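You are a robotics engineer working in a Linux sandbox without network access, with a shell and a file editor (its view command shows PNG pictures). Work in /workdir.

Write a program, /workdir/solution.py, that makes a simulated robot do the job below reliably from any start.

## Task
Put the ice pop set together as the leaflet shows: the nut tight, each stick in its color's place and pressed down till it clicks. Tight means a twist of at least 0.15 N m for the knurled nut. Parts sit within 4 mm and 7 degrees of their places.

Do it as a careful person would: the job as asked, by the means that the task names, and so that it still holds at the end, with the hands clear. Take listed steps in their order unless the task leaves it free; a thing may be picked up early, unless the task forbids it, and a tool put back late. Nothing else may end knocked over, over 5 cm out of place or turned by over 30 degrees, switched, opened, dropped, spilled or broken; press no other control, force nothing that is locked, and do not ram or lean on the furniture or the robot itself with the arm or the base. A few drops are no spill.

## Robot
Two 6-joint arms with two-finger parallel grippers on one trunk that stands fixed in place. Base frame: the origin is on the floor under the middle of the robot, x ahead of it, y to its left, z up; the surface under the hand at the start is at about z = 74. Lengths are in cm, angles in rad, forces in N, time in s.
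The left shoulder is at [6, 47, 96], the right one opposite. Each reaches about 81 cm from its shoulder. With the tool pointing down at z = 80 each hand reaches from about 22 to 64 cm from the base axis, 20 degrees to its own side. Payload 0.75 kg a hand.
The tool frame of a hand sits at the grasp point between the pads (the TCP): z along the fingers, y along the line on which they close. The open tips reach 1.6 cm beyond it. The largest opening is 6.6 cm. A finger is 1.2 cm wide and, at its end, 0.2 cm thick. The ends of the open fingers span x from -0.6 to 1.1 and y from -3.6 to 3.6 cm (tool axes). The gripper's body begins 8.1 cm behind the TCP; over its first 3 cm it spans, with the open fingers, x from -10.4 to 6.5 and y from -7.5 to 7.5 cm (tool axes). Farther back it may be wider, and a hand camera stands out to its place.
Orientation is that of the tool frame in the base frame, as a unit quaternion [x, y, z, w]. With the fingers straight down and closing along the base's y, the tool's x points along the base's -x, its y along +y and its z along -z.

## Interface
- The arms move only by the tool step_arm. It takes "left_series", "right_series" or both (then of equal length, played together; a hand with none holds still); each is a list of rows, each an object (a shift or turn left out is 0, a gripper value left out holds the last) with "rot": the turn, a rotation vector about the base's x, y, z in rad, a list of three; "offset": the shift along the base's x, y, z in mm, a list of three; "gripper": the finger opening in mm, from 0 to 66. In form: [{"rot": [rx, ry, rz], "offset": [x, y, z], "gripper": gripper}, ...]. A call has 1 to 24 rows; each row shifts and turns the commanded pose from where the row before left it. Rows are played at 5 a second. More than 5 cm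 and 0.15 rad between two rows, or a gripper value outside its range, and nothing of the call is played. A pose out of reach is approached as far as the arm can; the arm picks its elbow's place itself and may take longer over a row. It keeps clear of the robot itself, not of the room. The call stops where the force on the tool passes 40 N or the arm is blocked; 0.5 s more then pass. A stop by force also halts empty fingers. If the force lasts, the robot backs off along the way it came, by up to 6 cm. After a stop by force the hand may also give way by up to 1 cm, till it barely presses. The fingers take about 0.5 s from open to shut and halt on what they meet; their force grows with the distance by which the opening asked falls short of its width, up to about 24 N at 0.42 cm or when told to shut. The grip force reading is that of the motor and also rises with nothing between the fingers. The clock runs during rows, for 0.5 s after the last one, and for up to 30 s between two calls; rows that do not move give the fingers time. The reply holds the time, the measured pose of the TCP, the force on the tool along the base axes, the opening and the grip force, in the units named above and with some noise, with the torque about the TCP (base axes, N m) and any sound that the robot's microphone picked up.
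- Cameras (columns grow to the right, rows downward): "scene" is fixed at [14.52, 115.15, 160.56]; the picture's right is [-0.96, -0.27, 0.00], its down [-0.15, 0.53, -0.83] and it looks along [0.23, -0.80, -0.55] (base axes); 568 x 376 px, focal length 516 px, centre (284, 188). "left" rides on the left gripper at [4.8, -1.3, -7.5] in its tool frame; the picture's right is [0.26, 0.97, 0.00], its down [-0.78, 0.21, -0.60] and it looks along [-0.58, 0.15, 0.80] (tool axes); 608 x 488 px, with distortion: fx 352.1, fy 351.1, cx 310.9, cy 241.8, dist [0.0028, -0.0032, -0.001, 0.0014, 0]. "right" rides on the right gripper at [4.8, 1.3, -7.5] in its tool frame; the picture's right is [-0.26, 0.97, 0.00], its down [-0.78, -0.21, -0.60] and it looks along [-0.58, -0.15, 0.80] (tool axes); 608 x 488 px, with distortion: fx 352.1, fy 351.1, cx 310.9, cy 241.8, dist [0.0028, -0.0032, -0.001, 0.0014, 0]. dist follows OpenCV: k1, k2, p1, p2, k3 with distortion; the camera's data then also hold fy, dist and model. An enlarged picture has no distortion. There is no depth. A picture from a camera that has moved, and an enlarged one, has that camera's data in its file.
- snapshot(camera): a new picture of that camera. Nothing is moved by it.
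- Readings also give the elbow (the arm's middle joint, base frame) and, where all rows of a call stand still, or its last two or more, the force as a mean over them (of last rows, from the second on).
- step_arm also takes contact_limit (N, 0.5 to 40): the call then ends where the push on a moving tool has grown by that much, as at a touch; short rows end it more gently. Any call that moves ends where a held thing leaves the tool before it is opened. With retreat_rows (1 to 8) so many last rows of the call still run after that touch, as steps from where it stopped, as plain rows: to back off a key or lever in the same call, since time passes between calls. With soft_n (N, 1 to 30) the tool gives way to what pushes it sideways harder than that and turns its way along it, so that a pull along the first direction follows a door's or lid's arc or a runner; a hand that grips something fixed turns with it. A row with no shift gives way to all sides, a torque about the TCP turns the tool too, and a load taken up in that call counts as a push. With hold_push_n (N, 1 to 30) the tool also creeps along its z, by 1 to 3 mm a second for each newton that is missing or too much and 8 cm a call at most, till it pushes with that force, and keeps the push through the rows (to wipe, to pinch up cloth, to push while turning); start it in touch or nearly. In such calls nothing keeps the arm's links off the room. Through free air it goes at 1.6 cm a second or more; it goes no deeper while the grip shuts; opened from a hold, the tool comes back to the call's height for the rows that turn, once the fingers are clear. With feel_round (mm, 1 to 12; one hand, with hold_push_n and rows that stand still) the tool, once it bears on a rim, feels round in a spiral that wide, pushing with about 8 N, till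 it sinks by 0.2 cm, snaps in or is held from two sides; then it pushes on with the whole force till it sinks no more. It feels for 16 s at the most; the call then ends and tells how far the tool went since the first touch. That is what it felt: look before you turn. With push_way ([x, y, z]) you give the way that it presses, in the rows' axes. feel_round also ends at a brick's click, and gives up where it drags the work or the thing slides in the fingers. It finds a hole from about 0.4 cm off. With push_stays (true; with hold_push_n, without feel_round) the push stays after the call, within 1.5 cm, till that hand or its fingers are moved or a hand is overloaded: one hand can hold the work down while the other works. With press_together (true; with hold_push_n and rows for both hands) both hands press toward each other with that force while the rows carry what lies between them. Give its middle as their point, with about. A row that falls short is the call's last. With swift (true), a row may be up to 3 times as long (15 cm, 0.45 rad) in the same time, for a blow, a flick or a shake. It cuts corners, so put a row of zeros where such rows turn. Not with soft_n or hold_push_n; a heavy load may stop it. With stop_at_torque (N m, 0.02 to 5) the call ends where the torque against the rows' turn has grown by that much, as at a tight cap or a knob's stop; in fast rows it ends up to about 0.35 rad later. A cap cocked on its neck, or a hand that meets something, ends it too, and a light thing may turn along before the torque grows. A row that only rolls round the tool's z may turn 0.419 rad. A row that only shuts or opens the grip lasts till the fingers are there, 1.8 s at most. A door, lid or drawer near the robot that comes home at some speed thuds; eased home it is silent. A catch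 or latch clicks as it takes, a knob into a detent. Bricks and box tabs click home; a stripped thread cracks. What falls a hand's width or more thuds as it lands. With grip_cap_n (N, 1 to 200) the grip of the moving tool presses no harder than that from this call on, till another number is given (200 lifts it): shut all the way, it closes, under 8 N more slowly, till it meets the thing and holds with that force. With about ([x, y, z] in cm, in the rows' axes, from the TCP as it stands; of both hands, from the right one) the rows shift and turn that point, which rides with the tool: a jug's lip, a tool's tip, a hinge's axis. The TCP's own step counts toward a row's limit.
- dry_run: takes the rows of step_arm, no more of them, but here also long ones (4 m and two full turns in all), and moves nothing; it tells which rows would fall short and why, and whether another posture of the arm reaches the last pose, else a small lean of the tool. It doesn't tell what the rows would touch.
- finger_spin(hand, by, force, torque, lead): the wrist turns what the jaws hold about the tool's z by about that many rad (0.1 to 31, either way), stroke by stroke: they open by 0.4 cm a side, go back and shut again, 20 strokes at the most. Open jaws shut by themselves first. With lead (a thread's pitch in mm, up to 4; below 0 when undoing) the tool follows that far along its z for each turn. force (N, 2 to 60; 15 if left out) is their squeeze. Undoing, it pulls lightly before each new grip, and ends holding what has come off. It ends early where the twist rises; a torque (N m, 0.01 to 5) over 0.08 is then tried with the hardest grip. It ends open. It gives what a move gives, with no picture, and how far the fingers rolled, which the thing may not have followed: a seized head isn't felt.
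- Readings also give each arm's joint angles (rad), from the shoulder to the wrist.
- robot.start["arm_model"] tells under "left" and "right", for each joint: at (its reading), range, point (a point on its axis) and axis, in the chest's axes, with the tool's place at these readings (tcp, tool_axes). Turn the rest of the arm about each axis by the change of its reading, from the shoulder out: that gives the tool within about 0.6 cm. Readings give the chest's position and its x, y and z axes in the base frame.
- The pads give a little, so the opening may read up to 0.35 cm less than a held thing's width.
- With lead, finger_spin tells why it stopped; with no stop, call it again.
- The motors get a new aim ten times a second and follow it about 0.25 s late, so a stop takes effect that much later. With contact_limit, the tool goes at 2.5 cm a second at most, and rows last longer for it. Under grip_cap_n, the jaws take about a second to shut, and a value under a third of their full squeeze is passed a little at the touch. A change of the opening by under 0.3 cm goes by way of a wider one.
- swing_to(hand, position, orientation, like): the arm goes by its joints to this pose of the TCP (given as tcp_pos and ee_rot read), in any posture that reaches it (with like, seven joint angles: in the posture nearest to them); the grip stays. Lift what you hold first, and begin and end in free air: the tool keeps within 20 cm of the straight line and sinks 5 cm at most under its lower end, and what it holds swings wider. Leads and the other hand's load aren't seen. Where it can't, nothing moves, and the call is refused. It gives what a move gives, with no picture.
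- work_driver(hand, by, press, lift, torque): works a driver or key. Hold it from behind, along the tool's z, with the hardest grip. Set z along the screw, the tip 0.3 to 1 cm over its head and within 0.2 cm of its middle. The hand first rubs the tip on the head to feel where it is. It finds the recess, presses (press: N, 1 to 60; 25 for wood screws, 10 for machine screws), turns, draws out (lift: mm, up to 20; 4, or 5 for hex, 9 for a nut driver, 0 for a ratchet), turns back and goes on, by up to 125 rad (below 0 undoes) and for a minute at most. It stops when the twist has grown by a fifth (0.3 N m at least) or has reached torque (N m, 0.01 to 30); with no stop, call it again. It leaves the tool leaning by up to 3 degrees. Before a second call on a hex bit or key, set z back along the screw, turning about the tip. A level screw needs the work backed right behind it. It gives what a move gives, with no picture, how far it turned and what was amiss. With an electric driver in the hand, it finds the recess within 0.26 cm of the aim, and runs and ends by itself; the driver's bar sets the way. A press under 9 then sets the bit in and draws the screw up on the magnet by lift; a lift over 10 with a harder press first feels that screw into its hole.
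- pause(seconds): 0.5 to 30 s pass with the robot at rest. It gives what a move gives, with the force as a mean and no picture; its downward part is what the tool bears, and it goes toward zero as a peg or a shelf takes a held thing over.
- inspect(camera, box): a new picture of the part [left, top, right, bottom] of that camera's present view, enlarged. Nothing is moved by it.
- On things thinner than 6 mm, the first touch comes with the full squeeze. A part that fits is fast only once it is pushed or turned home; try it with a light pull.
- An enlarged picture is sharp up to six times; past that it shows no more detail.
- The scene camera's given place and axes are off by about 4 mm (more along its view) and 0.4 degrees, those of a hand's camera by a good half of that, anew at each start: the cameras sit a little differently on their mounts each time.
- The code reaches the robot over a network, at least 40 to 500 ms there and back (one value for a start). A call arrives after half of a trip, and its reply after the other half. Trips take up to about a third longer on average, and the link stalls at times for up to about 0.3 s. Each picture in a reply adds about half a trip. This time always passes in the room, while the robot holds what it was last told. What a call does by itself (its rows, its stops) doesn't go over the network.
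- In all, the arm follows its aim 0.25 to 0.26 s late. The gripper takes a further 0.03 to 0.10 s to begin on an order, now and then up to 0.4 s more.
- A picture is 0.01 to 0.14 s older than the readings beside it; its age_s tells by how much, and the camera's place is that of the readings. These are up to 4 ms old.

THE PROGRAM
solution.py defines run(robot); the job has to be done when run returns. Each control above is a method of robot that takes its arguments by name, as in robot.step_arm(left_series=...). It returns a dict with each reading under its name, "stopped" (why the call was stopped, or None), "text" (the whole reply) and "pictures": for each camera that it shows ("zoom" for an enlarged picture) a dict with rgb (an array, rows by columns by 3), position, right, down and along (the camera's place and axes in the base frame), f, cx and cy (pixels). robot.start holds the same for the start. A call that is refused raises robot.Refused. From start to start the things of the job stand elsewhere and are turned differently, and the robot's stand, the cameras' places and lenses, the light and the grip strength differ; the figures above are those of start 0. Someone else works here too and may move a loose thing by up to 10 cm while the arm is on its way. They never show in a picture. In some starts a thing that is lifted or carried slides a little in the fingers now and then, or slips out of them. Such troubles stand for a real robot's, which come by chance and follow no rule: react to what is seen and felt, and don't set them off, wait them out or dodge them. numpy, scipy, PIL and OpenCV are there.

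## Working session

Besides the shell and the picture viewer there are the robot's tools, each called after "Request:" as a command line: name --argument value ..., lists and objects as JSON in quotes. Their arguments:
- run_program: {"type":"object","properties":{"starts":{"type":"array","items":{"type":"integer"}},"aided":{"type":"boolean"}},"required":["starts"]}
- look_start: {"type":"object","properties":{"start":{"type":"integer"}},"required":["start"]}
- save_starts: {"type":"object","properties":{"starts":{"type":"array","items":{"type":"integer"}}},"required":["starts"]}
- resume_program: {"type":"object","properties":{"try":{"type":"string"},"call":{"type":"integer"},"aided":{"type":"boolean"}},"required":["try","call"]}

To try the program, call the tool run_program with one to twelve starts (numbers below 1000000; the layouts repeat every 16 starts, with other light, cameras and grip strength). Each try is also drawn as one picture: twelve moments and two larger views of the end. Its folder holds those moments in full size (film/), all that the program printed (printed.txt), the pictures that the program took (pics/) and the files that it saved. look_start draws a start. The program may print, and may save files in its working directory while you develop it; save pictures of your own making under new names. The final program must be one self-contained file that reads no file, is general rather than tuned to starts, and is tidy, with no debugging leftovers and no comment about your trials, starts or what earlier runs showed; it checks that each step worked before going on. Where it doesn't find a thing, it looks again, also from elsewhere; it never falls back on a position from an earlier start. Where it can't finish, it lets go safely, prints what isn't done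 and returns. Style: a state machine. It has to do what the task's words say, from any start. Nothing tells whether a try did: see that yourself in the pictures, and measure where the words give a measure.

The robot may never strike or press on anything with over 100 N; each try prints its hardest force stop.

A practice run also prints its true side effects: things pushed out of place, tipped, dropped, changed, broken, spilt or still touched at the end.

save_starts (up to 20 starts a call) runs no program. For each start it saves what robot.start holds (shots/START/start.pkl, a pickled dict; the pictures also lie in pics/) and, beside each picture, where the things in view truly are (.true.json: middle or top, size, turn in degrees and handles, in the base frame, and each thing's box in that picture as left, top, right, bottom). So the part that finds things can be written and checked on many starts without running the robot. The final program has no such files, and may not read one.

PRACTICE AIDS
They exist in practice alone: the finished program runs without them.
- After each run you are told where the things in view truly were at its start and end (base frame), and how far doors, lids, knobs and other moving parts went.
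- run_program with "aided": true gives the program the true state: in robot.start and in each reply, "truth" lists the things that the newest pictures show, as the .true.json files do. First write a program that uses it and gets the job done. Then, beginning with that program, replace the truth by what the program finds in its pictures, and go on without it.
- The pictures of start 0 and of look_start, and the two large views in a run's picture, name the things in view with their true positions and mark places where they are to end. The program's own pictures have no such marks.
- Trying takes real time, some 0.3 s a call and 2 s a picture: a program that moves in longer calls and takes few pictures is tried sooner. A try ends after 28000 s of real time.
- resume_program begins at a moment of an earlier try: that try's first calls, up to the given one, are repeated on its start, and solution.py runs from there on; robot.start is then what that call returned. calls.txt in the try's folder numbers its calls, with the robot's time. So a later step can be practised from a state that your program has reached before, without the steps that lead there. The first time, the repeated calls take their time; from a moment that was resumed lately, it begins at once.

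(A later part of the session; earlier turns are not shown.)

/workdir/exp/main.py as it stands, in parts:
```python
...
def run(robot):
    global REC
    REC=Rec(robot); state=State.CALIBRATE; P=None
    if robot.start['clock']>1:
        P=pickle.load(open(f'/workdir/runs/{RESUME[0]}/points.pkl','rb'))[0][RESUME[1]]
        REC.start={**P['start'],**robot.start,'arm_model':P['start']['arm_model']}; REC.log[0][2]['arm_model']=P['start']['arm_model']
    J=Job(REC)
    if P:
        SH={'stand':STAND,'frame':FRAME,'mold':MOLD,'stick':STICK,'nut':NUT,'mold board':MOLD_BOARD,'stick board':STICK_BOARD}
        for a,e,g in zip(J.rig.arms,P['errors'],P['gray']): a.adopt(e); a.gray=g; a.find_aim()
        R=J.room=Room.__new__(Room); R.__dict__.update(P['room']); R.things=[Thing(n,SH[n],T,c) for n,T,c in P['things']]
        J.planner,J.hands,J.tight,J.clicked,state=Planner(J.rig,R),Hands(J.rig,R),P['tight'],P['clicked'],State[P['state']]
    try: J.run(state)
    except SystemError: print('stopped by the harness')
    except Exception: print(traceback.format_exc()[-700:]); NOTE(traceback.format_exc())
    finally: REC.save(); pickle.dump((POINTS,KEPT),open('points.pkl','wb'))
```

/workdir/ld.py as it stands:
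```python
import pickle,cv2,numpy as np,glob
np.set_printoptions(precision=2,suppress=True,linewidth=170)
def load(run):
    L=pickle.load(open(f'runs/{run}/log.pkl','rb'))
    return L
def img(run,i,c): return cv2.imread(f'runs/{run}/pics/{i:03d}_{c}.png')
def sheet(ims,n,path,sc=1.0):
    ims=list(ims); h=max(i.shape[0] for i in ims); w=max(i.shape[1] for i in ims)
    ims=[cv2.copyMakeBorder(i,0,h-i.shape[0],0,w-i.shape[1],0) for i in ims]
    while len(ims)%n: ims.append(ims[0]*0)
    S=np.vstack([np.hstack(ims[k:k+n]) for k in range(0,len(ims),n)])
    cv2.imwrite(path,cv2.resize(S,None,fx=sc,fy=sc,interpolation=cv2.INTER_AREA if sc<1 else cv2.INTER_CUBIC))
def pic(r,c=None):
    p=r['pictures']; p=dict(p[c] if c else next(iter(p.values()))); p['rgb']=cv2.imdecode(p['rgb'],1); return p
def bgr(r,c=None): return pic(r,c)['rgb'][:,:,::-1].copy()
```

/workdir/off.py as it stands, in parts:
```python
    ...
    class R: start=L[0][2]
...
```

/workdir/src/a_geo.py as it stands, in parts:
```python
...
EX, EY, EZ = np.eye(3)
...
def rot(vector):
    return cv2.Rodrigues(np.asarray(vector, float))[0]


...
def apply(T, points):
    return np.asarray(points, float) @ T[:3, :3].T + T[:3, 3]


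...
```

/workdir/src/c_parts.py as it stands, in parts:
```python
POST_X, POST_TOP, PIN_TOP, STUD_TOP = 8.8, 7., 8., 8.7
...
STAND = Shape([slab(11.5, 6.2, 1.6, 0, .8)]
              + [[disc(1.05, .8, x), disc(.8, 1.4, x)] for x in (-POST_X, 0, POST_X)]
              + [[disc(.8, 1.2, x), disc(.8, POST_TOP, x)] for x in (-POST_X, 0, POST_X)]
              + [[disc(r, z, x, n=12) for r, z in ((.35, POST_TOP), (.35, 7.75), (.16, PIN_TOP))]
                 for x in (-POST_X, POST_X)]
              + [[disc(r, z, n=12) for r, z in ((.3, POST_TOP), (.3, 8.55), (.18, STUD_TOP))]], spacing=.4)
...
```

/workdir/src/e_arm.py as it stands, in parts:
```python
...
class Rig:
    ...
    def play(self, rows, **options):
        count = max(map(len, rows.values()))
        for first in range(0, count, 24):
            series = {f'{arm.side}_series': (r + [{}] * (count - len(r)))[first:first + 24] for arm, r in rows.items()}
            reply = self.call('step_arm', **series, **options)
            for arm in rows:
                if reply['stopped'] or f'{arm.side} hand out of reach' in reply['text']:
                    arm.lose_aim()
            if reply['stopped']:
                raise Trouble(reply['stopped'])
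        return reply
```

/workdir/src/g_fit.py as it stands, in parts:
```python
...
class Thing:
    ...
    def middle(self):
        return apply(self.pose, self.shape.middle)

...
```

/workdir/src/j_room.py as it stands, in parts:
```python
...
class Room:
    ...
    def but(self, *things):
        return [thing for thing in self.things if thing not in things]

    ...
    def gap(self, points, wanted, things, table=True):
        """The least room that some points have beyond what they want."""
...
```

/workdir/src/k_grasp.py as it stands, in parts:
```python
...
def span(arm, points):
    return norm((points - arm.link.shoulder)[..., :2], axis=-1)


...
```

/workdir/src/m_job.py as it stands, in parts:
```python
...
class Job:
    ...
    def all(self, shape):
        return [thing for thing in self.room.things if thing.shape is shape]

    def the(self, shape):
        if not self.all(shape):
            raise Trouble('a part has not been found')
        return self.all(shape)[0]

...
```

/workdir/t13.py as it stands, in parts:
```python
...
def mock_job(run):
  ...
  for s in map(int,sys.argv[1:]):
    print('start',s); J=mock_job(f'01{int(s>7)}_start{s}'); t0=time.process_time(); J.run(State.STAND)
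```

Request:
run_program --starts '[0,1,3,9,10,11]' --aided true

```text
start 0: the program ran to its end; ended at 564 s after 178 calls; force stops 0; side effects: none; picture: runs/014_start0/film.png
truly, at the start (base frame, cm): ice pop stand middle [52.6, 3.7, 78.3], turned -94.0 degrees; slotted frame middle [61.4, 29.0, 77.2], turned -90.0 degrees; ice pop mold middle [37.9, 22.9, 78.4], turned 29.0 degrees; ice pop mold middle [38.5, 36.4, 78.4], turned -153.0 degrees; ice pop mold middle [40.3, 11.2, 78.4], turned -59.0 degrees; ice pop mold middle [45.8, 46.5, 78.4], turned -64.0 degrees; ice pop mold middle [40.8, -1.7, 78.4], turned 83.0 degrees; ice pop mold middle [58.5, 45.0, 78.4], turned -137.0 degrees; knurled nut middle [38.4, -17.9, 74.8], turned 76.0 degrees; blue pop stick middle [70.7, -29.2, 76.8], turned -60.0 degrees; purple pop stick middle [69.0, -7.6, 76.2], turned 130.0 degrees; pink pop stick middle [35.5, -24.1, 75.8], turned -159.0 degrees; pink pop stick middle [38.5, -13.4, 76.8], turned -122.0 degrees; purple pop stick middle [37.5, -36.4, 76.8], turned -90.0 degrees; blue pop stick middle [65.6, -37.7, 76.8], turned -129.0 degrees; stick drying board middle [52.7, -29.1, 77.2], turned -88.0 degrees
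truly, at the end (base frame, cm): ice pop stand middle [43.3, 64.6, 78.3], turned 48.0 degrees; slotted frame middle [43.3, 64.5, 82.4], turned 48.0 degrees; ice pop mold middle [37.9, 22.9, 78.4], turned 29.0 degrees; ice pop mold middle [38.5, 36.4, 78.4], turned -153.0 degrees; ice pop mold middle [45.8, 46.5, 78.4], turned -64.0 degrees; ice pop mold middle [40.8, -1.7, 78.4], turned 83.0 degrees; ice pop mold middle [58.5, 45.0, 78.4], turned -137.0 degrees; knurled nut middle [43.3, 64.6, 82.5], turned -135.0 degrees; blue pop stick middle [70.7, -29.2, 76.8], turned -60.0 degrees; purple pop stick middle [69.0, -7.6, 76.2], turned 130.0 degrees; pink pop stick middle [35.5, -24.1, 75.8], turned -159.0 degrees; pink pop stick middle [38.5, -13.4, 76.8], turned -122.0 degrees; purple pop stick middle [37.5, -36.4, 76.8], turned -90.0 degrees; blue pop stick middle [65.6, -37.7, 76.8], turned -129.0 degrees; pink ice cream ball middle [67.6, 59.0, 77.1], turned -20.0 degrees; stand pillar middle [66.6, 50.2, 78.9], turned -90.0 degrees
NUT: the frame is not where it was

start 1: the program ran to its end; ended at 302 s after 152 calls; force stops 0; side effects: none; picture: runs/014_start1/film.png
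truly, at the start (base frame, cm): ice pop stand middle [42.8, -10.3, 78.3], turned 153.0 degrees; slotted frame middle [56.4, 14.0, 77.2], turned -90.0 degrees; ice pop mold middle [33.2, 4.7, 78.4], turned -18.0 degrees; ice pop mold middle [39.6, 14.0, 78.9], turned -90.0 degrees; ice pop mold middle [39.6, 6.8, 78.9], turned -90.0 degrees; ice pop mold middle [42.9, 29.9, 78.4], turned 15.0 degrees; ice pop mold middle [34.1, 27.7, 78.4], turned 169.0 degrees; ice pop mold middle [33.2, 17.6, 78.4], turned 161.0 degrees; knurled nut middle [38.3, -34.2, 74.8], turned -104.0 degrees; blue pop stick middle [59.2, -10.3, 76.8], turned 136.0 degrees; purple pop stick middle [62.3, -35.0, 75.8], turned 57.0 degrees; pink pop stick middle [42.4, -43.0, 76.4], turned -89.0 degrees; pink pop stick middle [39.2, -25.6, 76.8], turned -172.0 degrees; purple pop stick middle [63.3, -45.1, 75.8], turned -97.0 degrees; blue pop stick middle [41.4, -47.5, 77.3], turned 21.0 degrees; mold drying board middle [49.6, 14.0, 75.5], turned -90.0 degrees
truly, at the end (base frame, cm): ice pop stand middle [42.5, 57.5, 78.3], turned 89.0 degrees; slotted frame middle [57.6, 15.6, 77.2], turned -96.0 degrees; ice pop mold middle [38.1, 37.8, 78.4], turned -15.0 degrees; ice pop mold middle [40.9, 17.3, 78.9], turned -96.0 degrees; ice pop mold middle [51.4, 34.8, 78.4], turned -45.0 degrees; ice pop mold middle [43.0, 30.7, 78.4], turned 2.0 degrees; ice pop mold middle [33.2, 17.6, 78.4], turned 161.0 degrees; knurled nut middle [38.3, -34.2, 74.8], turned -104.0 degrees; blue pop stick middle [59.2, -10.3, 76.8], turned 136.0 degrees; purple pop stick middle [62.3, -35.0, 75.8], turned 57.0 degrees; pink pop stick middle [42.4, -43.0, 76.4], turned -89.0 degrees; pink pop stick middle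 [39.2, -25.6, 76.8], turned -172.0 degrees; purple pop stick middle [63.3, -45.1, 75.8], turned -97.0 degrees; blue pop stick middle [41.4, -47.5, 77.3], turned 21.0 degrees; mold drying board middle [50.8, 16.3, 75.5], turned -96.0 degrees; stand pillar middle [61.6, 35.2, 78.9], turned -90.0 degrees
FRAME: the frame is not where it was

start 3: the program ran to its end; ended at 539 s after 226 calls; force stops 0; side effects: none; picture: runs/014_start3/film.png
truly, at the start (base frame, cm): ice pop stand middle [50.6, 1.6, 78.3], turned 11.0 degrees; slotted frame middle [53.1, 28.2, 77.2], turned -88.0 degrees; ice pop mold middle [30.4, 44.4, 78.4], turned 111.0 degrees; ice pop mold middle [28.1, 27.2, 78.4], turned -94.0 degrees; ice pop mold middle [44.5, 10.5, 75.7], turned -162.0 degrees; ice pop mold middle [42.1, 50.9, 78.4], turned -100.0 degrees; ice pop mold middle [42.3, 27.9, 78.9], turned -88.0 degrees; ice pop mold middle [30.4, -3.8, 78.4], turned -25.0 degrees; knurled nut middle [28.4, -20.4, 74.8], turned 139.0 degrees; blue pop stick middle [27.3, -6.2, 76.8], turned 145.0 degrees; purple pop stick middle [30.4, 13.8, 76.8], turned 117.0 degrees; pink pop stick middle [42.3, -5.2, 77.6], turned 83.0 degrees; pink pop stick middle [37.6, -32.2, 76.3], turned -108.0 degrees; purple pop stick middle [58.5, -40.8, 76.8], turned -89.0 degrees; blue pop stick middle [55.5, -29.8, 75.7], turned -111.0 degrees; mold drying board middle [46.3, 28.1, 75.5], turned -88.0 degrees
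truly, at the end (base frame, cm): ice pop stand middle [41.5, 71.4, 78.3], turned -61.0 degrees; slotted frame middle [41.6, 71.5, 82.4], turned -61.0 degrees; ice pop mold middle [30.4, 44.4, 78.4], turned 111.0 degrees; ice pop mold middle [28.1, 27.2, 78.4], turned -94.0 degrees; ice pop mold middle [33.6, 57.5, 75.5], turned -29.0 degrees; ice pop mold middle [42.1, 50.9, 78.4], turned -100.0 degrees; ice pop mold middle [42.3, 27.9, 78.9], turned -88.0 degrees; ice pop mold middle [30.4, -3.8, 78.4], turned -25.0 degrees; knurled nut middle [41.5, 71.4, 82.6], turned 169.0 degrees; blue pop stick middle [27.3, -6.2, 76.8], turned 145.0 degrees; purple pop stick middle [30.4, 13.8, 76.8], turned 117.0 degrees; pink pop stick middle [38.1, -11.4, 76.8], turned 0.0 degrees; pink pop stick middle [37.6, -32.2, 76.3], turned -108.0 degrees; purple pop stick middle [58.5, -40.8, 76.8], turned -89.0 degrees; blue pop stick middle [55.5, -29.8, 75.7], turned -111.0 degrees; pink ice cream ball middle [57.6, 59.0, 77.1], turned -20.0 degrees
NUT: the frame is not where it was

start 9: the program ran to its end; ended at 464 s after 235 calls; force stops 0; side effects: pop mold2 is still touched; picture: runs/014_start9/film.png
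truly, at the start (base frame, cm): ice pop stand middle [50.6, -6.4, 78.3], turned -90.0 degrees; slotted frame middle [57.6, 24.8, 77.2], turned -91.0 degrees; ice pop mold middle [38.5, 42.7, 75.5], turned 179.0 degrees; ice pop mold middle [32.8, 17.5, 78.4], turned -38.0 degrees; ice pop mold middle [35.5, 5.6, 78.4], turned -34.0 degrees; ice pop mold middle [47.0, 32.2, 78.9], turned -91.0 degrees; ice pop mold middle [61.2, 8.7, 78.4], turned -173.0 degrees; ice pop mold middle [38.4, -8.2, 78.4], turned 173.0 degrees; knurled nut middle [61.2, -18.5, 74.8], turned -92.0 degrees; blue pop stick middle [64.7, -14.9, 76.8], turned -78.0 degrees; purple pop stick middle [35.8, -19.0, 76.8], turned 108.0 degrees; pink pop stick middle [40.2, -13.4, 75.8], turned 144.0 degrees; pink pop stick middle [37.7, -40.9, 76.8], turned -69.0 degrees; purple pop stick middle [70.1, -33.4, 76.8], turned 10.0 degrees; blue pop stick middle [44.4, -29.9, 77.3], turned 61.0 degrees; stick drying board middle [48.6, -32.0, 77.2], turned -90.0 degrees
truly, at the end (base frame, cm): ice pop stand middle [39.8, 68.5, 78.3], turned -89.0 degrees; slotted frame middle [39.9, 68.6, 82.4], turned 91.0 degrees; ice pop mold middle [36.1, 75.1, 80.1], turned 91.0 degrees; ice pop mold middle [43.4, 75.4, 81.0], turned 91.0 degrees; ice pop mold middle [47.0, 32.2, 78.9], turned -91.0 degrees; ice pop mold middle [61.2, 8.7, 78.4], turned -173.0 degrees; ice pop mold middle [33.2, -8.5, 76.5], turned -168.0 degrees; knurled nut middle [42.5, 72.4, 75.9], turned 37.0 degrees; blue pop stick middle [64.7, -14.9, 76.8], turned -78.0 degrees; purple pop stick middle [35.8, -19.0, 76.8], turned 108.0 degrees; pink pop stick middle [34.3, -27.8, 75.8], turned -165.0 degrees; pink pop stick middle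 [37.7, -40.9, 76.8], turned -69.0 degrees; purple pop stick middle [70.1, -33.4, 76.8], turned 10.0 degrees; blue pop stick middle [44.4, -29.9, 77.3], turned 61.0 degrees; purple t-shirt middle [43.9, -60.7, 77.1], its own corners (two of the hem, then the upper outer ends) [[38.3, -68.6, 74.2], [36.2, -51.2, 74.5], [43.0, -54.1, 74.1], [43.9, -62.8, 74.1]], the middle of its top edge [45.7, -53.2, 74.6], 19% lying open; pink ice cream ball middle [62.6, 54.0, 77.1], turned -20.0 degrees
MOLDS: the mold did not go into its slot

start 10: the program ran to its end; ended at 545 s after 175 calls; force stops 0; side effects: none; picture: runs/014_start10/film.png
truly, at the start (base frame, cm): ice pop stand middle [46.9, -0.9, 78.3], turned -88.0 degrees; slotted frame middle [51.8, 28.3, 77.2], turned -90.0 degrees; ice pop mold middle [29.6, 18.4, 78.4], turned 78.0 degrees; ice pop mold middle [33.6, 3.9, 78.4], turned -69.0 degrees; ice pop mold middle [32.1, 11.3, 78.4], turned -84.0 degrees; ice pop mold middle [41.0, 35.6, 78.9], turned -90.0 degrees; ice pop mold middle [41.3, 49.5, 78.4], turned -98.0 degrees; ice pop mold middle [60.5, 1.3, 78.4], turned -99.0 degrees; knurled nut middle [41.3, -42.2, 74.8], turned 33.0 degrees; blue pop stick middle [30.5, -35.6, 76.8], turned -91.0 degrees; purple pop stick middle [31.5, -20.9, 76.8], turned -147.0 degrees; pink pop stick middle [60.6, -36.4, 76.8], turned -90.0 degrees; pink pop stick middle [58.2, -25.3, 75.8], turned -68.0 degrees; purple pop stick middle [59.9, -17.7, 75.8], turned -127.0 degrees; blue pop stick middle [36.1, -41.6, 75.4], turned 92.0 degrees; stick drying board middle [43.6, -27.0, 77.2], turned -90.0 degrees
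truly, at the end (base frame, cm): ice pop stand middle [36.7, 71.5, 78.3], turned 8.0 degrees; slotted frame middle [36.7, 71.5, 82.4], turned 8.0 degrees; ice pop mold middle [29.6, 18.4, 78.4], turned 78.0 degrees; ice pop mold middle [33.6, 3.9, 78.4], turned -69.0 degrees; ice pop mold middle [32.1, 11.3, 78.4], turned -84.0 degrees; ice pop mold middle [41.0, 35.6, 78.9], turned -90.0 degrees; ice pop mold middle [41.3, 49.5, 78.4], turned -98.0 degrees; ice pop mold middle [60.5, 1.3, 78.4], turned -99.0 degrees; knurled nut middle [36.7, 71.5, 82.5], turned 168.0 degrees; purple pop stick middle [31.5, -20.9, 76.8], turned -147.0 degrees; pink pop stick middle [60.6, -36.4, 76.8], turned -90.0 degrees; pink pop stick middle [58.2, -25.3, 75.8], turned -68.0 degrees; purple pop stick middle [59.9, -17.7, 75.8], turned -127.0 degrees; purple t-shirt middle [38.9, -55.7, 77.1], its own corners (two of the hem, then the upper outer ends) [[33.3, -63.6, 74.2], [31.1, -46.2, 74.5], [38.0, -49.1, 74.1], [38.9, -57.9, 74.1]], the middle of its top edge [40.7, -48.2, 74.6], 19% lying open; pink ice cream ball middle [57.6, 59.0, 77.1], turned -20.0 degrees; stand pillar middle [56.6, 50.2, 78.9], turned -90.0 degrees
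NUT: the frame is not where it was

start 11: the program ran to its end; ended at 411 s after 188 calls; force stops 0; side effects: none; picture: runs/014_start11/film.png
truly, at the start (base frame, cm): ice pop stand middle [47.6, 5.5, 78.3], turned -90.0 degrees; slotted frame middle [51.4, 34.0, 77.2], turned -90.0 degrees; ice pop mold middle [32.4, 18.6, 78.4], turned -139.0 degrees; ice pop mold middle [29.8, 2.9, 78.4], turned -124.0 degrees; ice pop mold middle [38.9, 54.7, 78.4], turned -96.0 degrees; ice pop mold middle [58.6, 16.8, 78.4], turned 28.0 degrees; ice pop mold middle [28.8, 38.0, 78.4], turned 68.0 degrees; ice pop mold middle [40.6, 26.8, 78.9], turned -90.0 degrees; knurled nut middle [38.5, -27.9, 75.3], turned 116.0 degrees; blue pop stick middle [40.9, -9.2, 75.8], turned -116.0 degrees; purple pop stick middle [33.7, -18.9, 75.8], turned -90.0 degrees; pink pop stick middle [33.7, -4.1, 76.8], turned 40.0 degrees; pink pop stick middle [28.7, 10.6, 76.8], turned 179.0 degrees; purple pop stick middle [61.8, -12.8, 76.8], turned -74.0 degrees; blue pop stick middle [30.1, -10.8, 76.8], turned 78.0 degrees; stick drying board middle [43.9, -23.0, 77.2], turned -80.0 degrees
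truly, at the end (base frame, cm): ice pop stand middle [36.6, 73.4, 78.3], turned -117.0 degrees; slotted frame middle [36.6, 73.4, 82.4], turned 62.0 degrees; ice pop mold middle [32.4, 18.6, 78.4], turned -139.0 degrees; ice pop mold middle [29.8, 2.9, 78.4], turned -124.0 degrees; ice pop mold middle [38.9, 54.7, 78.4], turned -96.0 degrees; ice pop mold middle [58.6, 16.8, 78.4], turned 28.0 degrees; ice pop mold middle [28.8, 38.0, 78.4], turned 68.0 degrees; ice pop mold middle [40.6, 26.8, 78.9], turned -90.0 degrees; knurled nut middle [36.6, 73.4, 82.9], turned 148.0 degrees; blue pop stick middle [40.9, -9.2, 75.8], turned -116.0 degrees; pink pop stick middle [28.7, 10.6, 76.8], turned 179.0 degrees; purple pop stick middle [61.8, -12.8, 76.8], turned -74.0 degrees; blue pop stick middle [30.1, -10.8, 76.8], turned 78.0 degrees; pink ice cream ball middle [57.6, 64.0, 77.1], turned -20.0 degrees; purple t-shirt middle [38.9, -50.7, 77.1], its own corners (two of the hem, then the upper outer ends) [[33.3, -58.6, 74.2], [31.1, -41.2, 74.5], [38.0, -44.1, 74.1], [38.9, -52.8, 74.1]], the middle of its top edge [40.7, -43.2, 74.6], 19% lying open; purple ice cream ball middle [64.6, 64.0, 77.1], turned 120.0 degrees
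NUT: the frame is not where it was
```

```bash
cd /workdir; cut -c1-330 runs/014_start0/trace.txt; for s in 3 10 11; do echo == $s; sed -n '/nut down/,$p' runs/014_start$s/trace.txt | cut -c1-300; done; echo == 9; cut -c1-260 runs/014_start9/trace.txt | grep -v STATE
```

```text
[0] STATE CALIBRATE clock 0.00 cpu 0.34
[84] stand 0.70 1028.74 [52.77  3.79 78.54]
[84] frame 0.78 1448.77 [61.52 29.1  77.25]
[84] mold 0.71 433.68 [40.97 -1.67 78.37]
[84] mold 0.68 470.68 [40.4  11.26 78.39]
[84] mold 0.66 430.16 [37.98 22.9  78.37]
[84] mold 0.62 437.91 [58.63 45.07 78.37]
[84] mold 0.60 409.35 [38.61 36.49 78.35]
[84] mold 0.59 369.49 [45.94 46.61 78.34]
[84] mold board 0.61 1588.60 [54.75 29.09 75.46]
[84] stick board 0.69 1286.77 [ 52.98 -29.01  77.29]
[84] stand 0.70 1034.30 [52.74  3.83 78.46]
[84] frame 0.78 1442.86 [61.48 29.14 77.19]
[84] mold 0.71 434.18 [40.96 -1.64 78.28]
[84] mold 0.68 477.76 [40.38 11.28 78.31]
[84] mold 0.66 439.02 [37.96 22.93 78.29]
[84] mold 0.62 440.07 [58.58 45.1  78.33]
[84] mold 0.59 412.27 [38.58 36.51 78.28]
[84] mold 0.59 337.99 [45.89 46.64 78.3 ]
[84] mold board 0.61 1594.52 [54.71 29.13 75.4 ]
[84] stick board 0.70 1309.61 [ 52.96 -28.95  77.2 ]
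[84] stick purple 0.69 199.36 [ 37.74 -36.34  76.66]
[84] stick purple 0.63 248.41 [69.2  -7.5  76.05]
[84] stick blue 0.78 157.95 [ 70.98 -29.09  76.66]
[84] stick blue 0.67 193.45 [ 65.81 -37.57  76.68]
[84] stick blue 0.33 24.88 [80.37 58.81 77.99]
[84] stick pink 0.70 207.60 [ 38.71 -13.35  76.71]
[84] stick pink 0.67 254.46 [ 35.69 -23.95  75.76]
[84] nut 0.69 96.09 [ 38.58 -17.82  74.79]
[84] nut 0.45 77.87 [64.98 21.34 75.79]
[84] nut 0.40 89.23 [57.84 27.9  75.76]
[84] nut 0.40 76.13 [64.93 34.44 75.56]
[84] nut 0.37 82.22 [57.77 21.3  75.7 ]
[84] nut 0.37 76.58 [64.75 37.01 75.58]
[84] STATE STAND clock 170.60 cpu 52.72
[84] seize stand [52.74  3.83 78.46] left post 1.60 tilt 30.12 then 30.00 cost 1.73 [0.  0.  3.5]
[86] locate stand 0.70 56.98 [-0.02 -0.05  0.01  0.01  0.01  0.01]
[90] grip stand post 1.60 1.59 [-0.06  0.06  0.02] [ 0.04  0.04 -0.2 ] [-0.33 -0.25 -0.01 -0.05 -0.04  0.11]
[90] haul [-0.5   0.87  0.  ] 63.58
[93] load stand 0.64 37.08 [ 0.26 -0.44 -0.02 -0.03  0.    0.1 ] 1.59
[97] lower 0.80 [ 0.01 -0.1   0.17 -0.11  0.1   0.01]
[98] put stand [44. 65. 74.] 0.10
[105] again stand 0.70 [-0.03 -0.12 -0.03  0.12 -0.09  0.15]
[105] STATE STAND clock 247.00 cpu 53.66
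[105] STATE FRAME clock 247.00 cpu 53.66
[109] locate stand 0.72 150.36 [ 0.06 -0.09 -0.03 -0.01  0.05 -0.04]
[109] seize frame [61.48 29.14 77.19] left middle 4.40 tilt 9.99 then 10.00 cost 0.42 [0.  0.  3.5]
[112] locate frame 0.88 86.03 [-0.01  0.   -0.02  0.02  0.02  0.02]
[116] grip frame middle 4.40 4.34 [-0.02  0.    0.06] [0.04 0.07 0.04] [-0.06 -0.12 -0.21  0.11 -0.21 -0.01]
[118] load frame 0.76 55.75 [-0.19 -0.01  0.3  -0.11 -0.02  0.01] 4.34
[121] load frame 0.78 55.82 [ 0.04  0.08 -0.04  0.04  0.07 -0.03] 4.34
[122] lower 2.20 [ 0.17 -0.01  0.02  0.01  0.05 -0.09]
[124] frame down [-0.22 -0.12 -0.09 -0.04 -0.    0.01]
[128] locate frame 0.80 81.51 [-0.02  0.04 -0.11 -0.05  0.03  0.04]
[128] STATE FRAME clock 297.40 cpu 54.36
[128] STATE NUT clock 297.40 cpu 54.36
[128] seize nut [ 38.58 -17.82  74.79] right side 2.30 tilt 31.25 then 30.00 cost 3.45 [0.  0.  3.5]
[131] locate nut 0.70 11.39 [-0.04 -0.   -1.21 -0.03  0.05 -0.  ]
[136] grip nut side 2.30 2.22 [-0.13  0.   -0.01] [-0.07  0.07 -0.06] [ 0.23 -0.61 -0.48  0.25  0.03  0.12]
[138] load nut 0.64 6.81 [-1.26  1.15  0.77 -0.35  0.03  0.45] 2.22
[141] lower 0.80 [ 0.12  0.    0.13 -0.01 -0.01 -0.22]
[142] put nut [38.   6.5 74. ] 0.02
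[149] again nut 0.80 [ 0.34 -1.42  0.49 -0.34 -0.08 -0.1 ]
[149] STATE NUT clock 346.40 cpu 57.51
[149] seize nut [37.64  6.41 74.75] left top 2.30 tilt 1.46 then 0.06 cost 0.55 [0.  0.  3.5]
[153] locate nut 0.71 11.04 [-0.01  0.03 -1.15  0.02 -0.02  0.01]
[157] grip nut top 2.30 2.26 [0.08 0.   0.02] [ 0.05  0.08 -0.08] [-0.29 -0.02 -0.05 -0.08 -0.05 -0.02]
[159] load nut 0.63 6.76 [-1.15  0.34 -0.22 -0.13  0.05  0.24] 2.26
[162] load nut 0.73 6.96 [-1.05  1.99  0.05  0.02  0.09  0.02] 2.26
[162] locate frame 0.83 74.18 [ 0.01 -0.05  0.05  0.02  0.01  0.01]
[166] lower 1.70 [ 0.14 -0.33 -0.24  0.07 -0.02  0.02]
[168] nut down [-0.08 -0.05 -0.18  0.01  0.01  0.77]
[170] finger_spin >> fingers rolled: 15.184 | strokes: 6
[170] spun [   6.68   -2.45 -147.23   -0.05   -0.33    0.78] 5.55
[172] finger_spin >> fingers rolled: 15.708 | strokes: 6
[172] spun [   6.61   -2.53 -144.97   -0.46   -0.4     0.51] 3.57
[174] finger_spin >> fingers rolled: 8.57 | strokes: 5 | stopped: the twist at the wrist rose to the torque asked for
[174] spun the twist at the wrist rose to the torque asked for [  4.04  -1.77 -95.77  -0.52  -0.24   0.28] 3.52
[178] locate frame 0.15 86.23 [-0.05 -0.   -3.2   0.23 -0.52  0.  ]
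[178] TROUBLE the frame is not where it was
[178] STATE RECOVER clock 563.10 cpu 58.35
[178] real 625.02 cpu 58.35
== 3
[214] nut down [-0.06 -0.23  0.    0.    0.07  0.6 ]
[216] finger_spin >> fingers rolled: 18.151 | strokes: 7
[216] spun [   8.12   -0.68 -136.88    0.01   -0.25    1.26] 3.55
[218] finger_spin >> fingers rolled: 19.024 | strokes: 7
[218] spun [   7.99   -1.33 -143.85   -0.27   -0.11    1.1 ] 3.55
[220] finger_spin >> fingers rolled: 0.0 | strokes: 0 | stopped: the jaws are shut, and hold nothing
[220] spun the jaws are shut, and hold nothing [   8.06   -1.5  -143.75   -0.25   -0.05    1.18] 0.00
[222] finger_spin >> fingers rolled: 0.0 | strokes: 0 | stopped: the jaws are shut, and hold nothing
[222] spun the jaws are shut, and hold nothing [   8.06   -1.5  -143.75   -0.25   -0.05    1.18] 0.00
[226] locate frame 0.09 95.37 [ 0.01  0.01  2.01  0.02 -0.25  0.  ]
[226] TROUBLE the frame is not where it was
[226] STATE RECOVER clock 539.20 cpu 69.71
[226] real 628.39 cpu 69.71
== 10
[163] nut down [-0.15 -0.13  0.02 -0.05  0.07  0.69]
[165] finger_spin >> fingers rolled: 18.5 | strokes: 7
[165] spun [  10.39    2.19 -156.16   -0.02   -0.21    0.7 ] 3.65
[167] finger_spin >> fingers rolled: 18.85 | strokes: 7
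[167] spun [   9.81    1.95 -152.56   -0.2    -0.11    0.52] 3.57
[169] finger_spin >> fingers rolled: 7.103 | strokes: 4 | stopped: the grip shut on nothing
[169] spun the grip shut on nothing [-3.86  0.2  40.04 -0.11  0.29  0.49] 0.00
[171] finger_spin >> fingers rolled: 0.0 | strokes: 0 | stopped: the jaws are shut, and hold nothing
[171] spun the jaws are shut, and hold nothing [-3.86  0.2  40.04 -0.11  0.29  0.49] 0.00
[175] locate frame 0.07 64.41 [-0.    0.    3.    0.42  0.36 -0.  ]
[175] TROUBLE the frame is not where it was
[175] STATE RECOVER clock 543.90 cpu 57.47
[175] real 621.21 cpu 57.47
== 11
[176] nut down [-0.12 -0.21  0.2   0.25 -0.13  0.87]
[178] finger_spin >> fingers rolled: 15.184 | strokes: 6
[178] spun [  -0.86   -2.01 -147.16    0.8    -0.4     1.29] 5.55
[180] finger_spin >> fingers rolled: 1.885 | strokes: 2 | stopped: the grip shut on nothing
[180] spun the grip shut on nothing [  0.35  -0.12 -33.04   1.17  -0.05   1.54] 0.02
[182] finger_spin >> fingers rolled: 0.0 | strokes: 0 | stopped: the jaws are shut, and hold nothing
[182] spun the jaws are shut, and hold nothing [  0.25  -0.06 -33.04   1.11  -0.11   1.49] 0.02
[184] finger_spin >> fingers rolled: 0.0 | strokes: 0 | stopped: the jaws are shut, and hold nothing
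[184] spun the jaws are shut, and hold nothing [  0.25  -0.06 -33.04   1.11  -0.11   1.49] 0.02
[188] locate frame 0.13 86.02 [ 0.04  0.01 -1.6   0.04 -0.08 -0.  ]
[188] TROUBLE the frame is not where it was
[188] STATE RECOVER clock 410.70 cpu 61.14
[188] real 494.74 cpu 61.14
== 9
[84] stand 0.70 1035.85 [51.24 -6.51 78.55]
[84] frame 0.76 1523.48 [58.21 24.62 77.34]
[84] mold 0.74 447.11 [39.   -8.36 78.39]
[84] mold 0.73 453.23 [36.05  5.44 78.44]
[84] mold 0.68 437.88 [33.37 17.41 78.43]
[84] mold 0.66 408.26 [61.77  8.47 78.39]
[84] mold board 0.61 1628.83 [51.42 24.77 75.56]
[84] stick board 0.72 1351.71 [ 49.25 -32.13  77.24]
[84] stand 0.71 1057.93 [51.22 -6.54 78.46]
[84] frame 0.77 1523.65 [58.2  24.59 77.21]
[84] mold 0.73 472.16 [38.98 -8.39 78.31]
[84] mold 0.73 453.54 [36.03  5.41 78.32]
[84] mold 0.69 434.13 [33.36 17.38 78.3 ]
[84] mold 0.65 369.23 [61.76  8.44 78.28]
[84] mold 0.65 443.80 [47.56 32.07 78.84]
[84] mold board 0.63 1539.49 [51.41 24.73 75.42]
[84] stick board 0.72 1402.72 [ 49.23 -32.16  77.21]
[84] stick pink 0.78 199.35 [ 40.76 -13.53  75.77]
[84] stick pink 0.71 194.21 [ 38.19 -41.07  76.7 ]
[84] stick blue 0.81 198.12 [ 44.92 -30.02  77.15]
[84] stick blue 0.72 206.92 [ 65.32 -15.11  76.63]
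[84] stick purple 0.74 180.29 [ 70.72 -33.61  76.67]
[84] stick purple 0.65 206.98 [ 36.32 -19.18  76.61]
[84] nut 0.74 114.72 [ 61.8  -18.74  74.8 ]
[84] mold 0.66 342.08 [39.15 42.46 75.45]
[84] seize stick pink [ 40.76 -13.53  75.77] right blade 1.06 tilt 14.87 then 15.00 cost 1.47 [0.  0.  3.5]
[86] locate stick pink 0.69 17.50 [ 0.04  0.06 -0.09 -0.02 -0.03 -0.01]
[89] grip stick blade 1.06 0.98 [ 0.03 -0.09  0.04] [ 0.04 -0.12 -0.03] [ 0.15 -0.27  0.11  0.13  0.19  0.08]
[91] load stick 0.73 4.00 [-0.77  0.72  0.46 -0.09 -0.01  0.01] 0.98
[93] lower 0.80 [-0.1  -0.15 -0.16  0.03  0.08  0.02]
[94] put stick [ 34.85 -27.44  75.65] -0.18
[101] again stick 0.74 [-0.17 -0.88  0.13 -0.2   0.02 -0.04]
[101] seize stand [51.22 -6.54 78.46] left post 1.60 tilt 45.09 then 45.00 cost 1.73 [0.  0.  3.5]
[104] locate stand 0.76 60.22 [-0.07 -0.04 -0.03  0.09 -0.06  0.02]
[108] grip stand post 1.60 1.55 [ 0.05  0.04 -0.03] [ 0.1  -0.05  0.  ] [-0.05  0.09 -0.04  0.04  0.03  0.11]
[108] haul [-3.5   6.06  0.  ] 70.07
[111] load stand 0.76 41.50 [-0.51 -1.05 -0.31 -0.16  0.04  0.01] 1.55
[114] lower 0.80 [-0.27 -0.43  0.08  0.1  -0.06  0.23]
[115] put stand [41. 68. 74.] 0.19
[122] again stand 0.70 [ 0.04 -0.12 -0.15 -0.12  0.08  0.12]
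[126] locate stand 0.75 158.45 [ 0.08 -0.09 -0.05 -0.04  0.   -0.02]
[126] seize frame [58.2  24.59 77.21] left middle 4.40 tilt 0.09 then 0.00 cost 0.23 [0.  0.  3.5]
[129] locate frame 0.92 87.90 [ 0.02 -0.03  0.02  0.08  0.    0.02]
[133] grip frame middle 4.40 4.35 [0.04 0.05 0.09] [-0.04  0.09 -0.06] [-0.21 -0.24 -0.16  0.1  -0.16  0.03]
[135] load frame 0.84 59.04 [ 0.03  0.06  0.08 -0.03 -0.03  0.05] 4.35
[138] load frame 0.83 60.08 [-0.26 -0.15  0.06 -0.05  0.09 -0.05] 4.35
[143] lower 2.20 [ 0.38 -0.33 -0.06  0.07 -0.04 -0.  ]
[145] frame down [-0.09 -0.17  0.17  0.08  0.11  0.03]
[149] locate frame 0.80 83.38 [-0.01  0.03  0.08  0.1   0.06  0.01]
[149] seize nut [ 61.8  -18.74  74.8 ] right side 2.30 tilt 16.90 then 15.00 cost 5.80 [0.  0.  3.5]
[151] locate nut 0.63 10.03 [ 0.01 -0.02  2.34  0.05  0.02 -0.  ]
[155] grip nut side 2.30 2.25 [-0.05 -0.06 -0.09] [-0.    0.02 -0.05] [ 0.04 -0.23  0.28 -0.01 -0.01  0.06]
[157] load nut 0.65 6.36 [ 0.67 -0.63 -0.04 -0.08 -0.06  0.04] 2.25
[161] lower 0.80 [ 0.12  0.14  0.18  0.01  0.03 -0.22]
[162] put nut [33.5  2.  74. ] -0.06
[169] again nut 0.79 [ 0.73 -2.52  1.76  0.06 -0.1  -0.05]
[169] seize nut [33.52  1.89 74.8 ] left top 2.30 tilt 2.62 then 0.10 cost 1.54 [-1.5  0.   3.5]
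[172] locate nut 0.74 11.43 [-0.02  0.02 -2.34  0.05 -0.05  0.01]
[179] grip nut top 2.30 2.24 [-0.03  0.09 -0.06] [ 0.11 -0.05 -0.01] [-0.23  0.42 -0.14 -0.09  0.02  0.04]
[181] load nut 0.73 6.75 [-0.08  3.77 -0.11 -0.1   0.02  0.2 ] 2.24
[184] load nut 0.72 6.76 [-1.13 -0.39  0.29  0.03  0.03  0.04] 2.24
[184] locate frame 0.85 72.80 [ 0.04 -0.04  0.02  0.    0.01  0.01]
[188] lower 1.70 [ 0.1  -0.29 -0.03 -0.07  0.03 -0.  ]
[190] nut down [ 0.25 -0.18 -0.28  0.18  0.05  0.74]
[192] finger_spin >> fingers rolled: 2.618 | strokes: 2 | stopped: the grip shut on nothing
[192] spun the grip shut on nothing [-1.83  0.07 30.14  0.57 -0.13  1.13] 1.63
[194] finger_spin >> fingers rolled: 3.142 | strokes: 2 | stopped: the grip shut on nothing
[194] spun the grip shut on nothing [-1.96  0.4  30.41  0.77 -0.15  1.4 ] 0.00
[196] finger_spin >> fingers rolled: 0.0 | strokes: 0 | stopped: the jaws are shut, and hold nothing
[196] spun the jaws are shut, and hold nothing [-1.96  0.4  30.41  0.74 -0.17  1.35] 0.00
[198] finger_spin >> fingers rolled: 0.0 | strokes: 0 | stopped: the jaws are shut, and hold nothing
[198] spun the jaws are shut, and hold nothing [-1.96  0.4  30.41  0.74 -0.17  1.35] 0.00
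[202] locate frame 0.80 64.52 [ 0.05 -0.02  1.25 -0.4   0.11  0.  ]
[202] seize mold [33.36 17.38 78.3 ] left neck 2.50 tilt 0.35 then 0.21 cost 0.03 [0.  0.  3.5]
[206] locate mold 0.81 38.25 [-0.07 -0.07 -0.42  0.04 -0.    0.04]
[209] grip mold neck 2.50 2.46 [ 0.1  -0.09  0.  ] [ 0.06 -0.02  0.  ] [ 0.08  0.12 -0.01 -0.15  0.07 -0.09]
[211] load mold 0.67 28.34 [-0.21 -0.08  0.22  0.07  0.02 -0.01] 2.46
[214] load mold 0.69 28.52 [ 0.2   0.03 -0.11  0.03 -0.04 -0.02] 2.46
[214] locate frame 0.81 39.38 [ 0.03 -0.01 -0.04 -0.02 -0.03 -0.  ]
[215] lower 7.00 [ 0.02 -0.21  0.03  0.09 -0.01 -0.1 ]
[216] lower 2.00 [ 0.1   0.09  0.08 -0.02  0.06 -0.01]
[217] mold down [-0.09 -0.09 -0.01 -0.04  0.03 -0.03]
[220] locate mold 0.66 36.81 [-0.   -0.03 -0.13 -0.08  0.09  0.07]
[220] seize mold [36.03  5.41 78.32] left neck 2.50 tilt 0.15 then 0.24 cost 0.04 [0.  0.  3.5]
[222] locate mold 0.82 38.61 [-0.   -0.15 -0.17  0.04 -0.01  0.03]
[226] grip mold neck 2.50 2.47 [ 0.04 -0.05  0.05] [-0.1  -0.02  0.01] [-0.11 -0.23 -0.11  0.1   0.02 -0.01]
[228] load mold 0.72 28.58 [ 0.4  -0.26  0.19 -0.09 -0.09 -0.06] 2.47
[231] load mold 0.65 28.83 [ 0.13 -0.04 -0.17 -0.04 -0.    0.01] 2.47
[231] locate frame 0.80 27.18 [0.05 0.16 0.05 0.01 0.02 0.08]
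[232] lower 7.00 [ 0.09  0.05 -0.02 -0.07  0.04 -0.22]
[234] lower 2.00 [-0.26  0.15  0.01 -0.03 -0.03 -0.08]
[235] mold down [ 0.8  -0.47 -0.06  0.23  0.34  1.01]
[235] TROUBLE the mold did not go into its slot
[235] real 513.83 cpu 64.70
```

View /workdir/runs/014_start0/film.png

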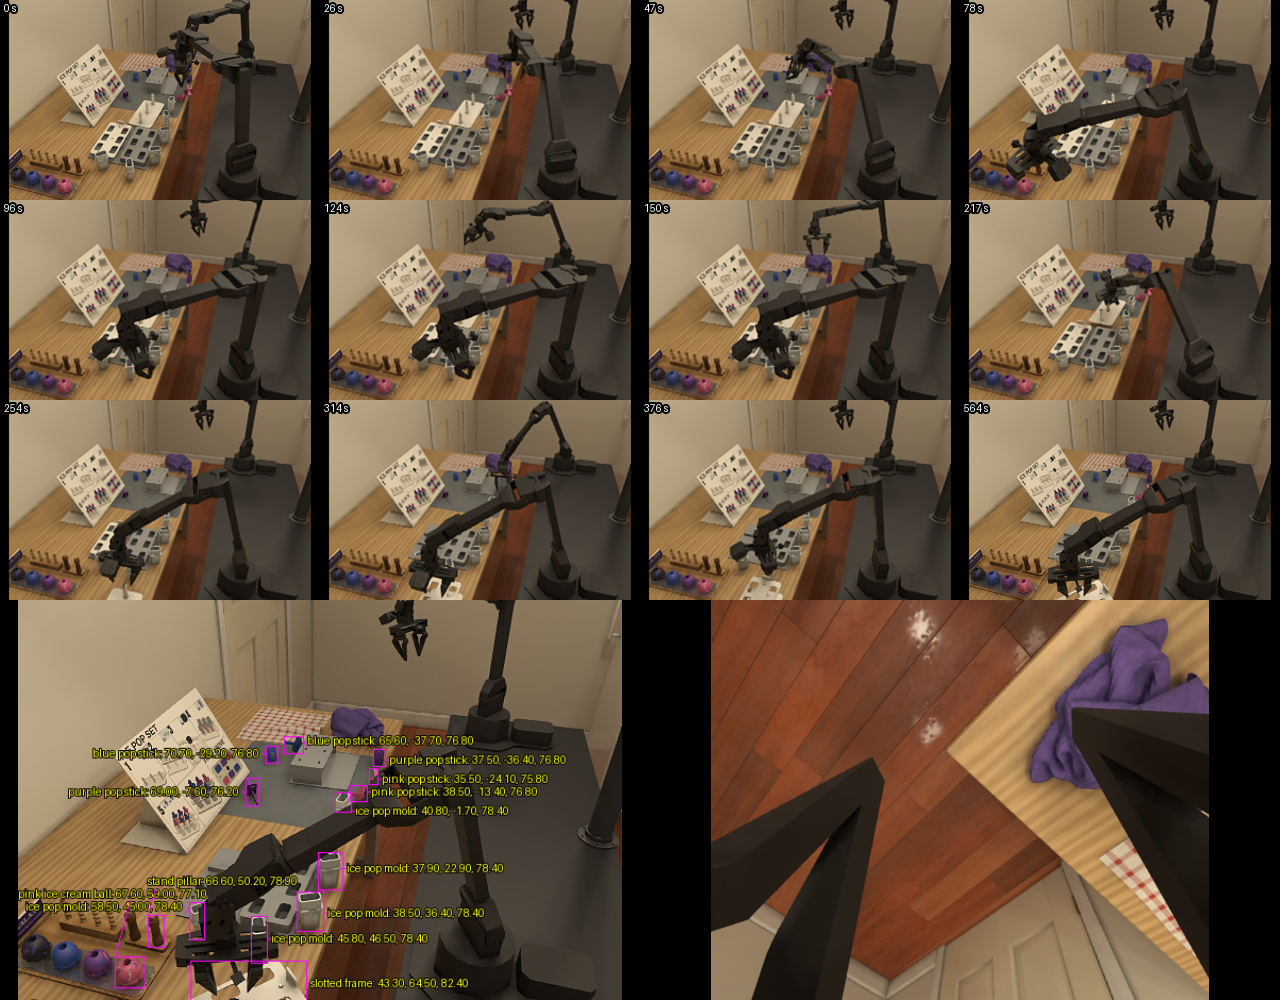

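```bash
cd /workdir
cat > mv.py <<'E'
# which things moved between pictures (aided runs)
from ld import *
import sys
L=load(sys.argv[1]); seen=[]
for i,(n,k,r) in enumerate(L):
    for t in r.get('truth',[]):
        if all(t['name']!=a or np.abs(np.array(t['centre'])-c).max()>.25 for a,c in seen):
            if i>86 and (len(sys.argv)<3 or sys.argv[2] in t['name']): print(i,t['name'],t['centre'],t.get('yaw'),t.get('tilt'))
            seen.append((t['name'],t['centre']))
E
python mv.py 014_start9 mold; python - <<'E'
from t13 import *
for s in range(16):
    J=mock_job(f'01{int(s>7)}_start{s}'); st=J.the(STAND); R=J.room; cloud=apply(st.pose,STAND.cloud); big=[t for t in R.but(st) if t.shape.radius>10]; best=(99,0)
    for a in np.arange(24)*np.pi/12:
        for l in np.arange(.5,14,.5):
            w=rot(EZ*a)@EX*l
            if R.gap(cloud+w,0,big,table=False)<0 or (cloud+w)[:,0].min()<R.front-2: break
            if span(J.left,st.middle+w)<best[0]: best=(span(J.left,st.middle+w),w)
    print(s,st.middle[:2],'L %.1f R %.1f free %.1f'%(span(J.left,st.middle),span(J.right,st.middle),best[0]),best[1])
for run in ('014_start0','014_start10'):
    L=load(run)
    for i,(n,k,r) in enumerate(L):
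        if n=='finger_spin' or 163<i<169 and n=='step_arm': print(i,n,r['left_moment'],r['left_ft_force'],r['left_joint angles'],r['clock'])
print(L[0][2]['arm_model']['left']['range'])
E
```

```text
110 ice pop mold [38.1, -8.2, 78.4] 176.0 0
112 ice pop mold [33.2, -8.5, 76.5] -168.0 84
210 ice pop mold [32.7, 17.6, 81.8] -38.0 1
212 ice pop mold [35.8, 68.5, 90.4] 76.0 0
213 ice pop mold [36.1, 74.9, 89.8] 92.0 0
215 ice pop mold [36.0, 75.1, 87.0] 91.0 0
216 ice pop mold [36.2, 75.0, 81.9] 91.0 0
217 ice pop mold [36.1, 75.1, 79.9] 91.0 0
227 ice pop mold [35.5, 5.8, 81.4] -34.0 1
229 ice pop mold [41.2, 54.3, 91.2] 54.0 0
230 ice pop mold [43.4, 75.3, 90.1] 91.0 0
232 ice pop mold [43.4, 75.2, 87.2] 91.0 0
233 ice pop mold [43.4, 75.1, 82.1] 91.0 0
235 ice pop mold [43.4, 75.4, 81.0] 91.0 1
0 [52.72  3.83] L 63.5 R 69.0 free 55.0 [-12.5   0.    0. ]
1 [ 43.23 -10.36] L 68.3 R 52.4 free 64.8 [-1.75  3.03  0.  ]
2 [52.21  5.98] L 62.1 R 70.3 free 48.9 [-11.69   6.75   0.  ]
3 [50.4  1.6] L 63.5 R 65.8 free 51.6 [-10.83   6.25   0.  ]
4 [54.75  0.62] L 67.1 R 68.1 free 55.6 [-13.04   3.49   0.  ]
5 [48.32 -7.96] L 69.6 R 57.7 free 59.8 [-12.56   3.36   0.  ]
6 [47.63 -4.  ] L 66.0 R 59.8 free 56.7 [-11.59   3.11   0.  ]
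7 [44.38  6.11] L 56.0 R 65.5 free 46.3 [-11.59   3.11   0.  ]
8 [52.18  5.06] L 62.4 R 69.5 free 50.8 [-13.04   3.49   0.  ]
9 [51.21 -6.58] L 70.0 R 60.7 free 57.4 [-11.69   6.75   0.  ]
10 [46.6  -1.18] L 63.0 R 61.2 free 52.5 [-13.04   3.49   0.  ]
11 [47.2  5.9] L 58.3 R 67.1 free 47.0 [-13.04   3.49   0.  ]
12 [55.7  14.38] L 59.3 R 79.2 free 46.7 [-13.04   3.49   0.  ]
13 [39.98  6.66] L 52.7 R 63.3 free 46.4 [-7.73  2.07  0.  ]
14 [57.79  0.37] L 69.8 R 70.2 free 58.1 [-13.04   3.49   0.  ]
15 [55.66 -2.16] L 69.7 R 66.8 free 60.8 [-13.5   0.    0. ]
164 step_arm [-0.04, 0.1, 0.0] [1.1, 0.9, 1.2] [-0.464, 0.36, 0.0, 1.796, 0.075, 0.955, 0.009] 383.1
165 step_arm [0.01, -0.11, -0.01] [-4.4, -0.9, 0.0] [-0.464, 0.36, 0.0, 1.792, 0.063, 0.965, 0.012] 384.5
166 step_arm [-0.04, 0.11, -0.04] [-3.1, -0.7, -0.3] [-0.464, 0.36, 0.0, 1.791, 0.066, 0.965, 0.016] 385.9
168 step_arm [-0.04, 0.11, -0.01] [1.0, 1.0, 4.5] [-0.464, 0.375, 0.0, 1.803, 0.07, 0.932, 0.005] 389.1
170 finger_spin [-0.03, 0.03, 0.01] [-1.6, -0.1, 0.7] [-0.464, 0.386, 0.0, 1.784, 0.063, 0.956, -2.56] 452.6
172 finger_spin [0.01, -0.05, 0.02] [0.3, 0.1, 0.5] [-0.468, 0.38, 0.0, 1.805, 0.066, 0.941, -2.527] 513.4
174 finger_spin [0.04, -0.1, 0.0] [-1.9, -1.1, 0.1] [-0.476, 0.38, 0.0, 1.815, 0.077, 0.932, -1.682] 558.8
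165 finger_spin [0.03, -0.07, 0.04] [-1.8, -2.0, -0.1] [-0.654, 0.265, 0.0, 1.976, 0.028, 0.86, -2.651] 413.1
167 finger_spin [0.0, 0.03, 0.03] [-0.1, 0.6, 0.0] [-0.66, 0.269, 0.0, 1.977, 0.03, 0.86, -2.595] 483.6
169 finger_spin [-0.07, -0.01, 0.04] [-0.6, -1.5, 2.4] [-0.66, 0.272, 0.0, 1.974, 0.033, 0.853, 0.773] 537.0
171 finger_spin [-0.06, 0.02, 0.0] [-0.5, -1.5, 2.9] [-0.66, 0.272, 0.0, 1.974, 0.033, 0.853, 0.773] 540.0
[[-3.05433, 3.05433], [-1.81514, 1.22173], [0.0, 0.0], [0.03491, 3.10669], [-3.05433, 3.05433], [-1.8326, 2.19911], [-3.05433, 3.05433]]
```

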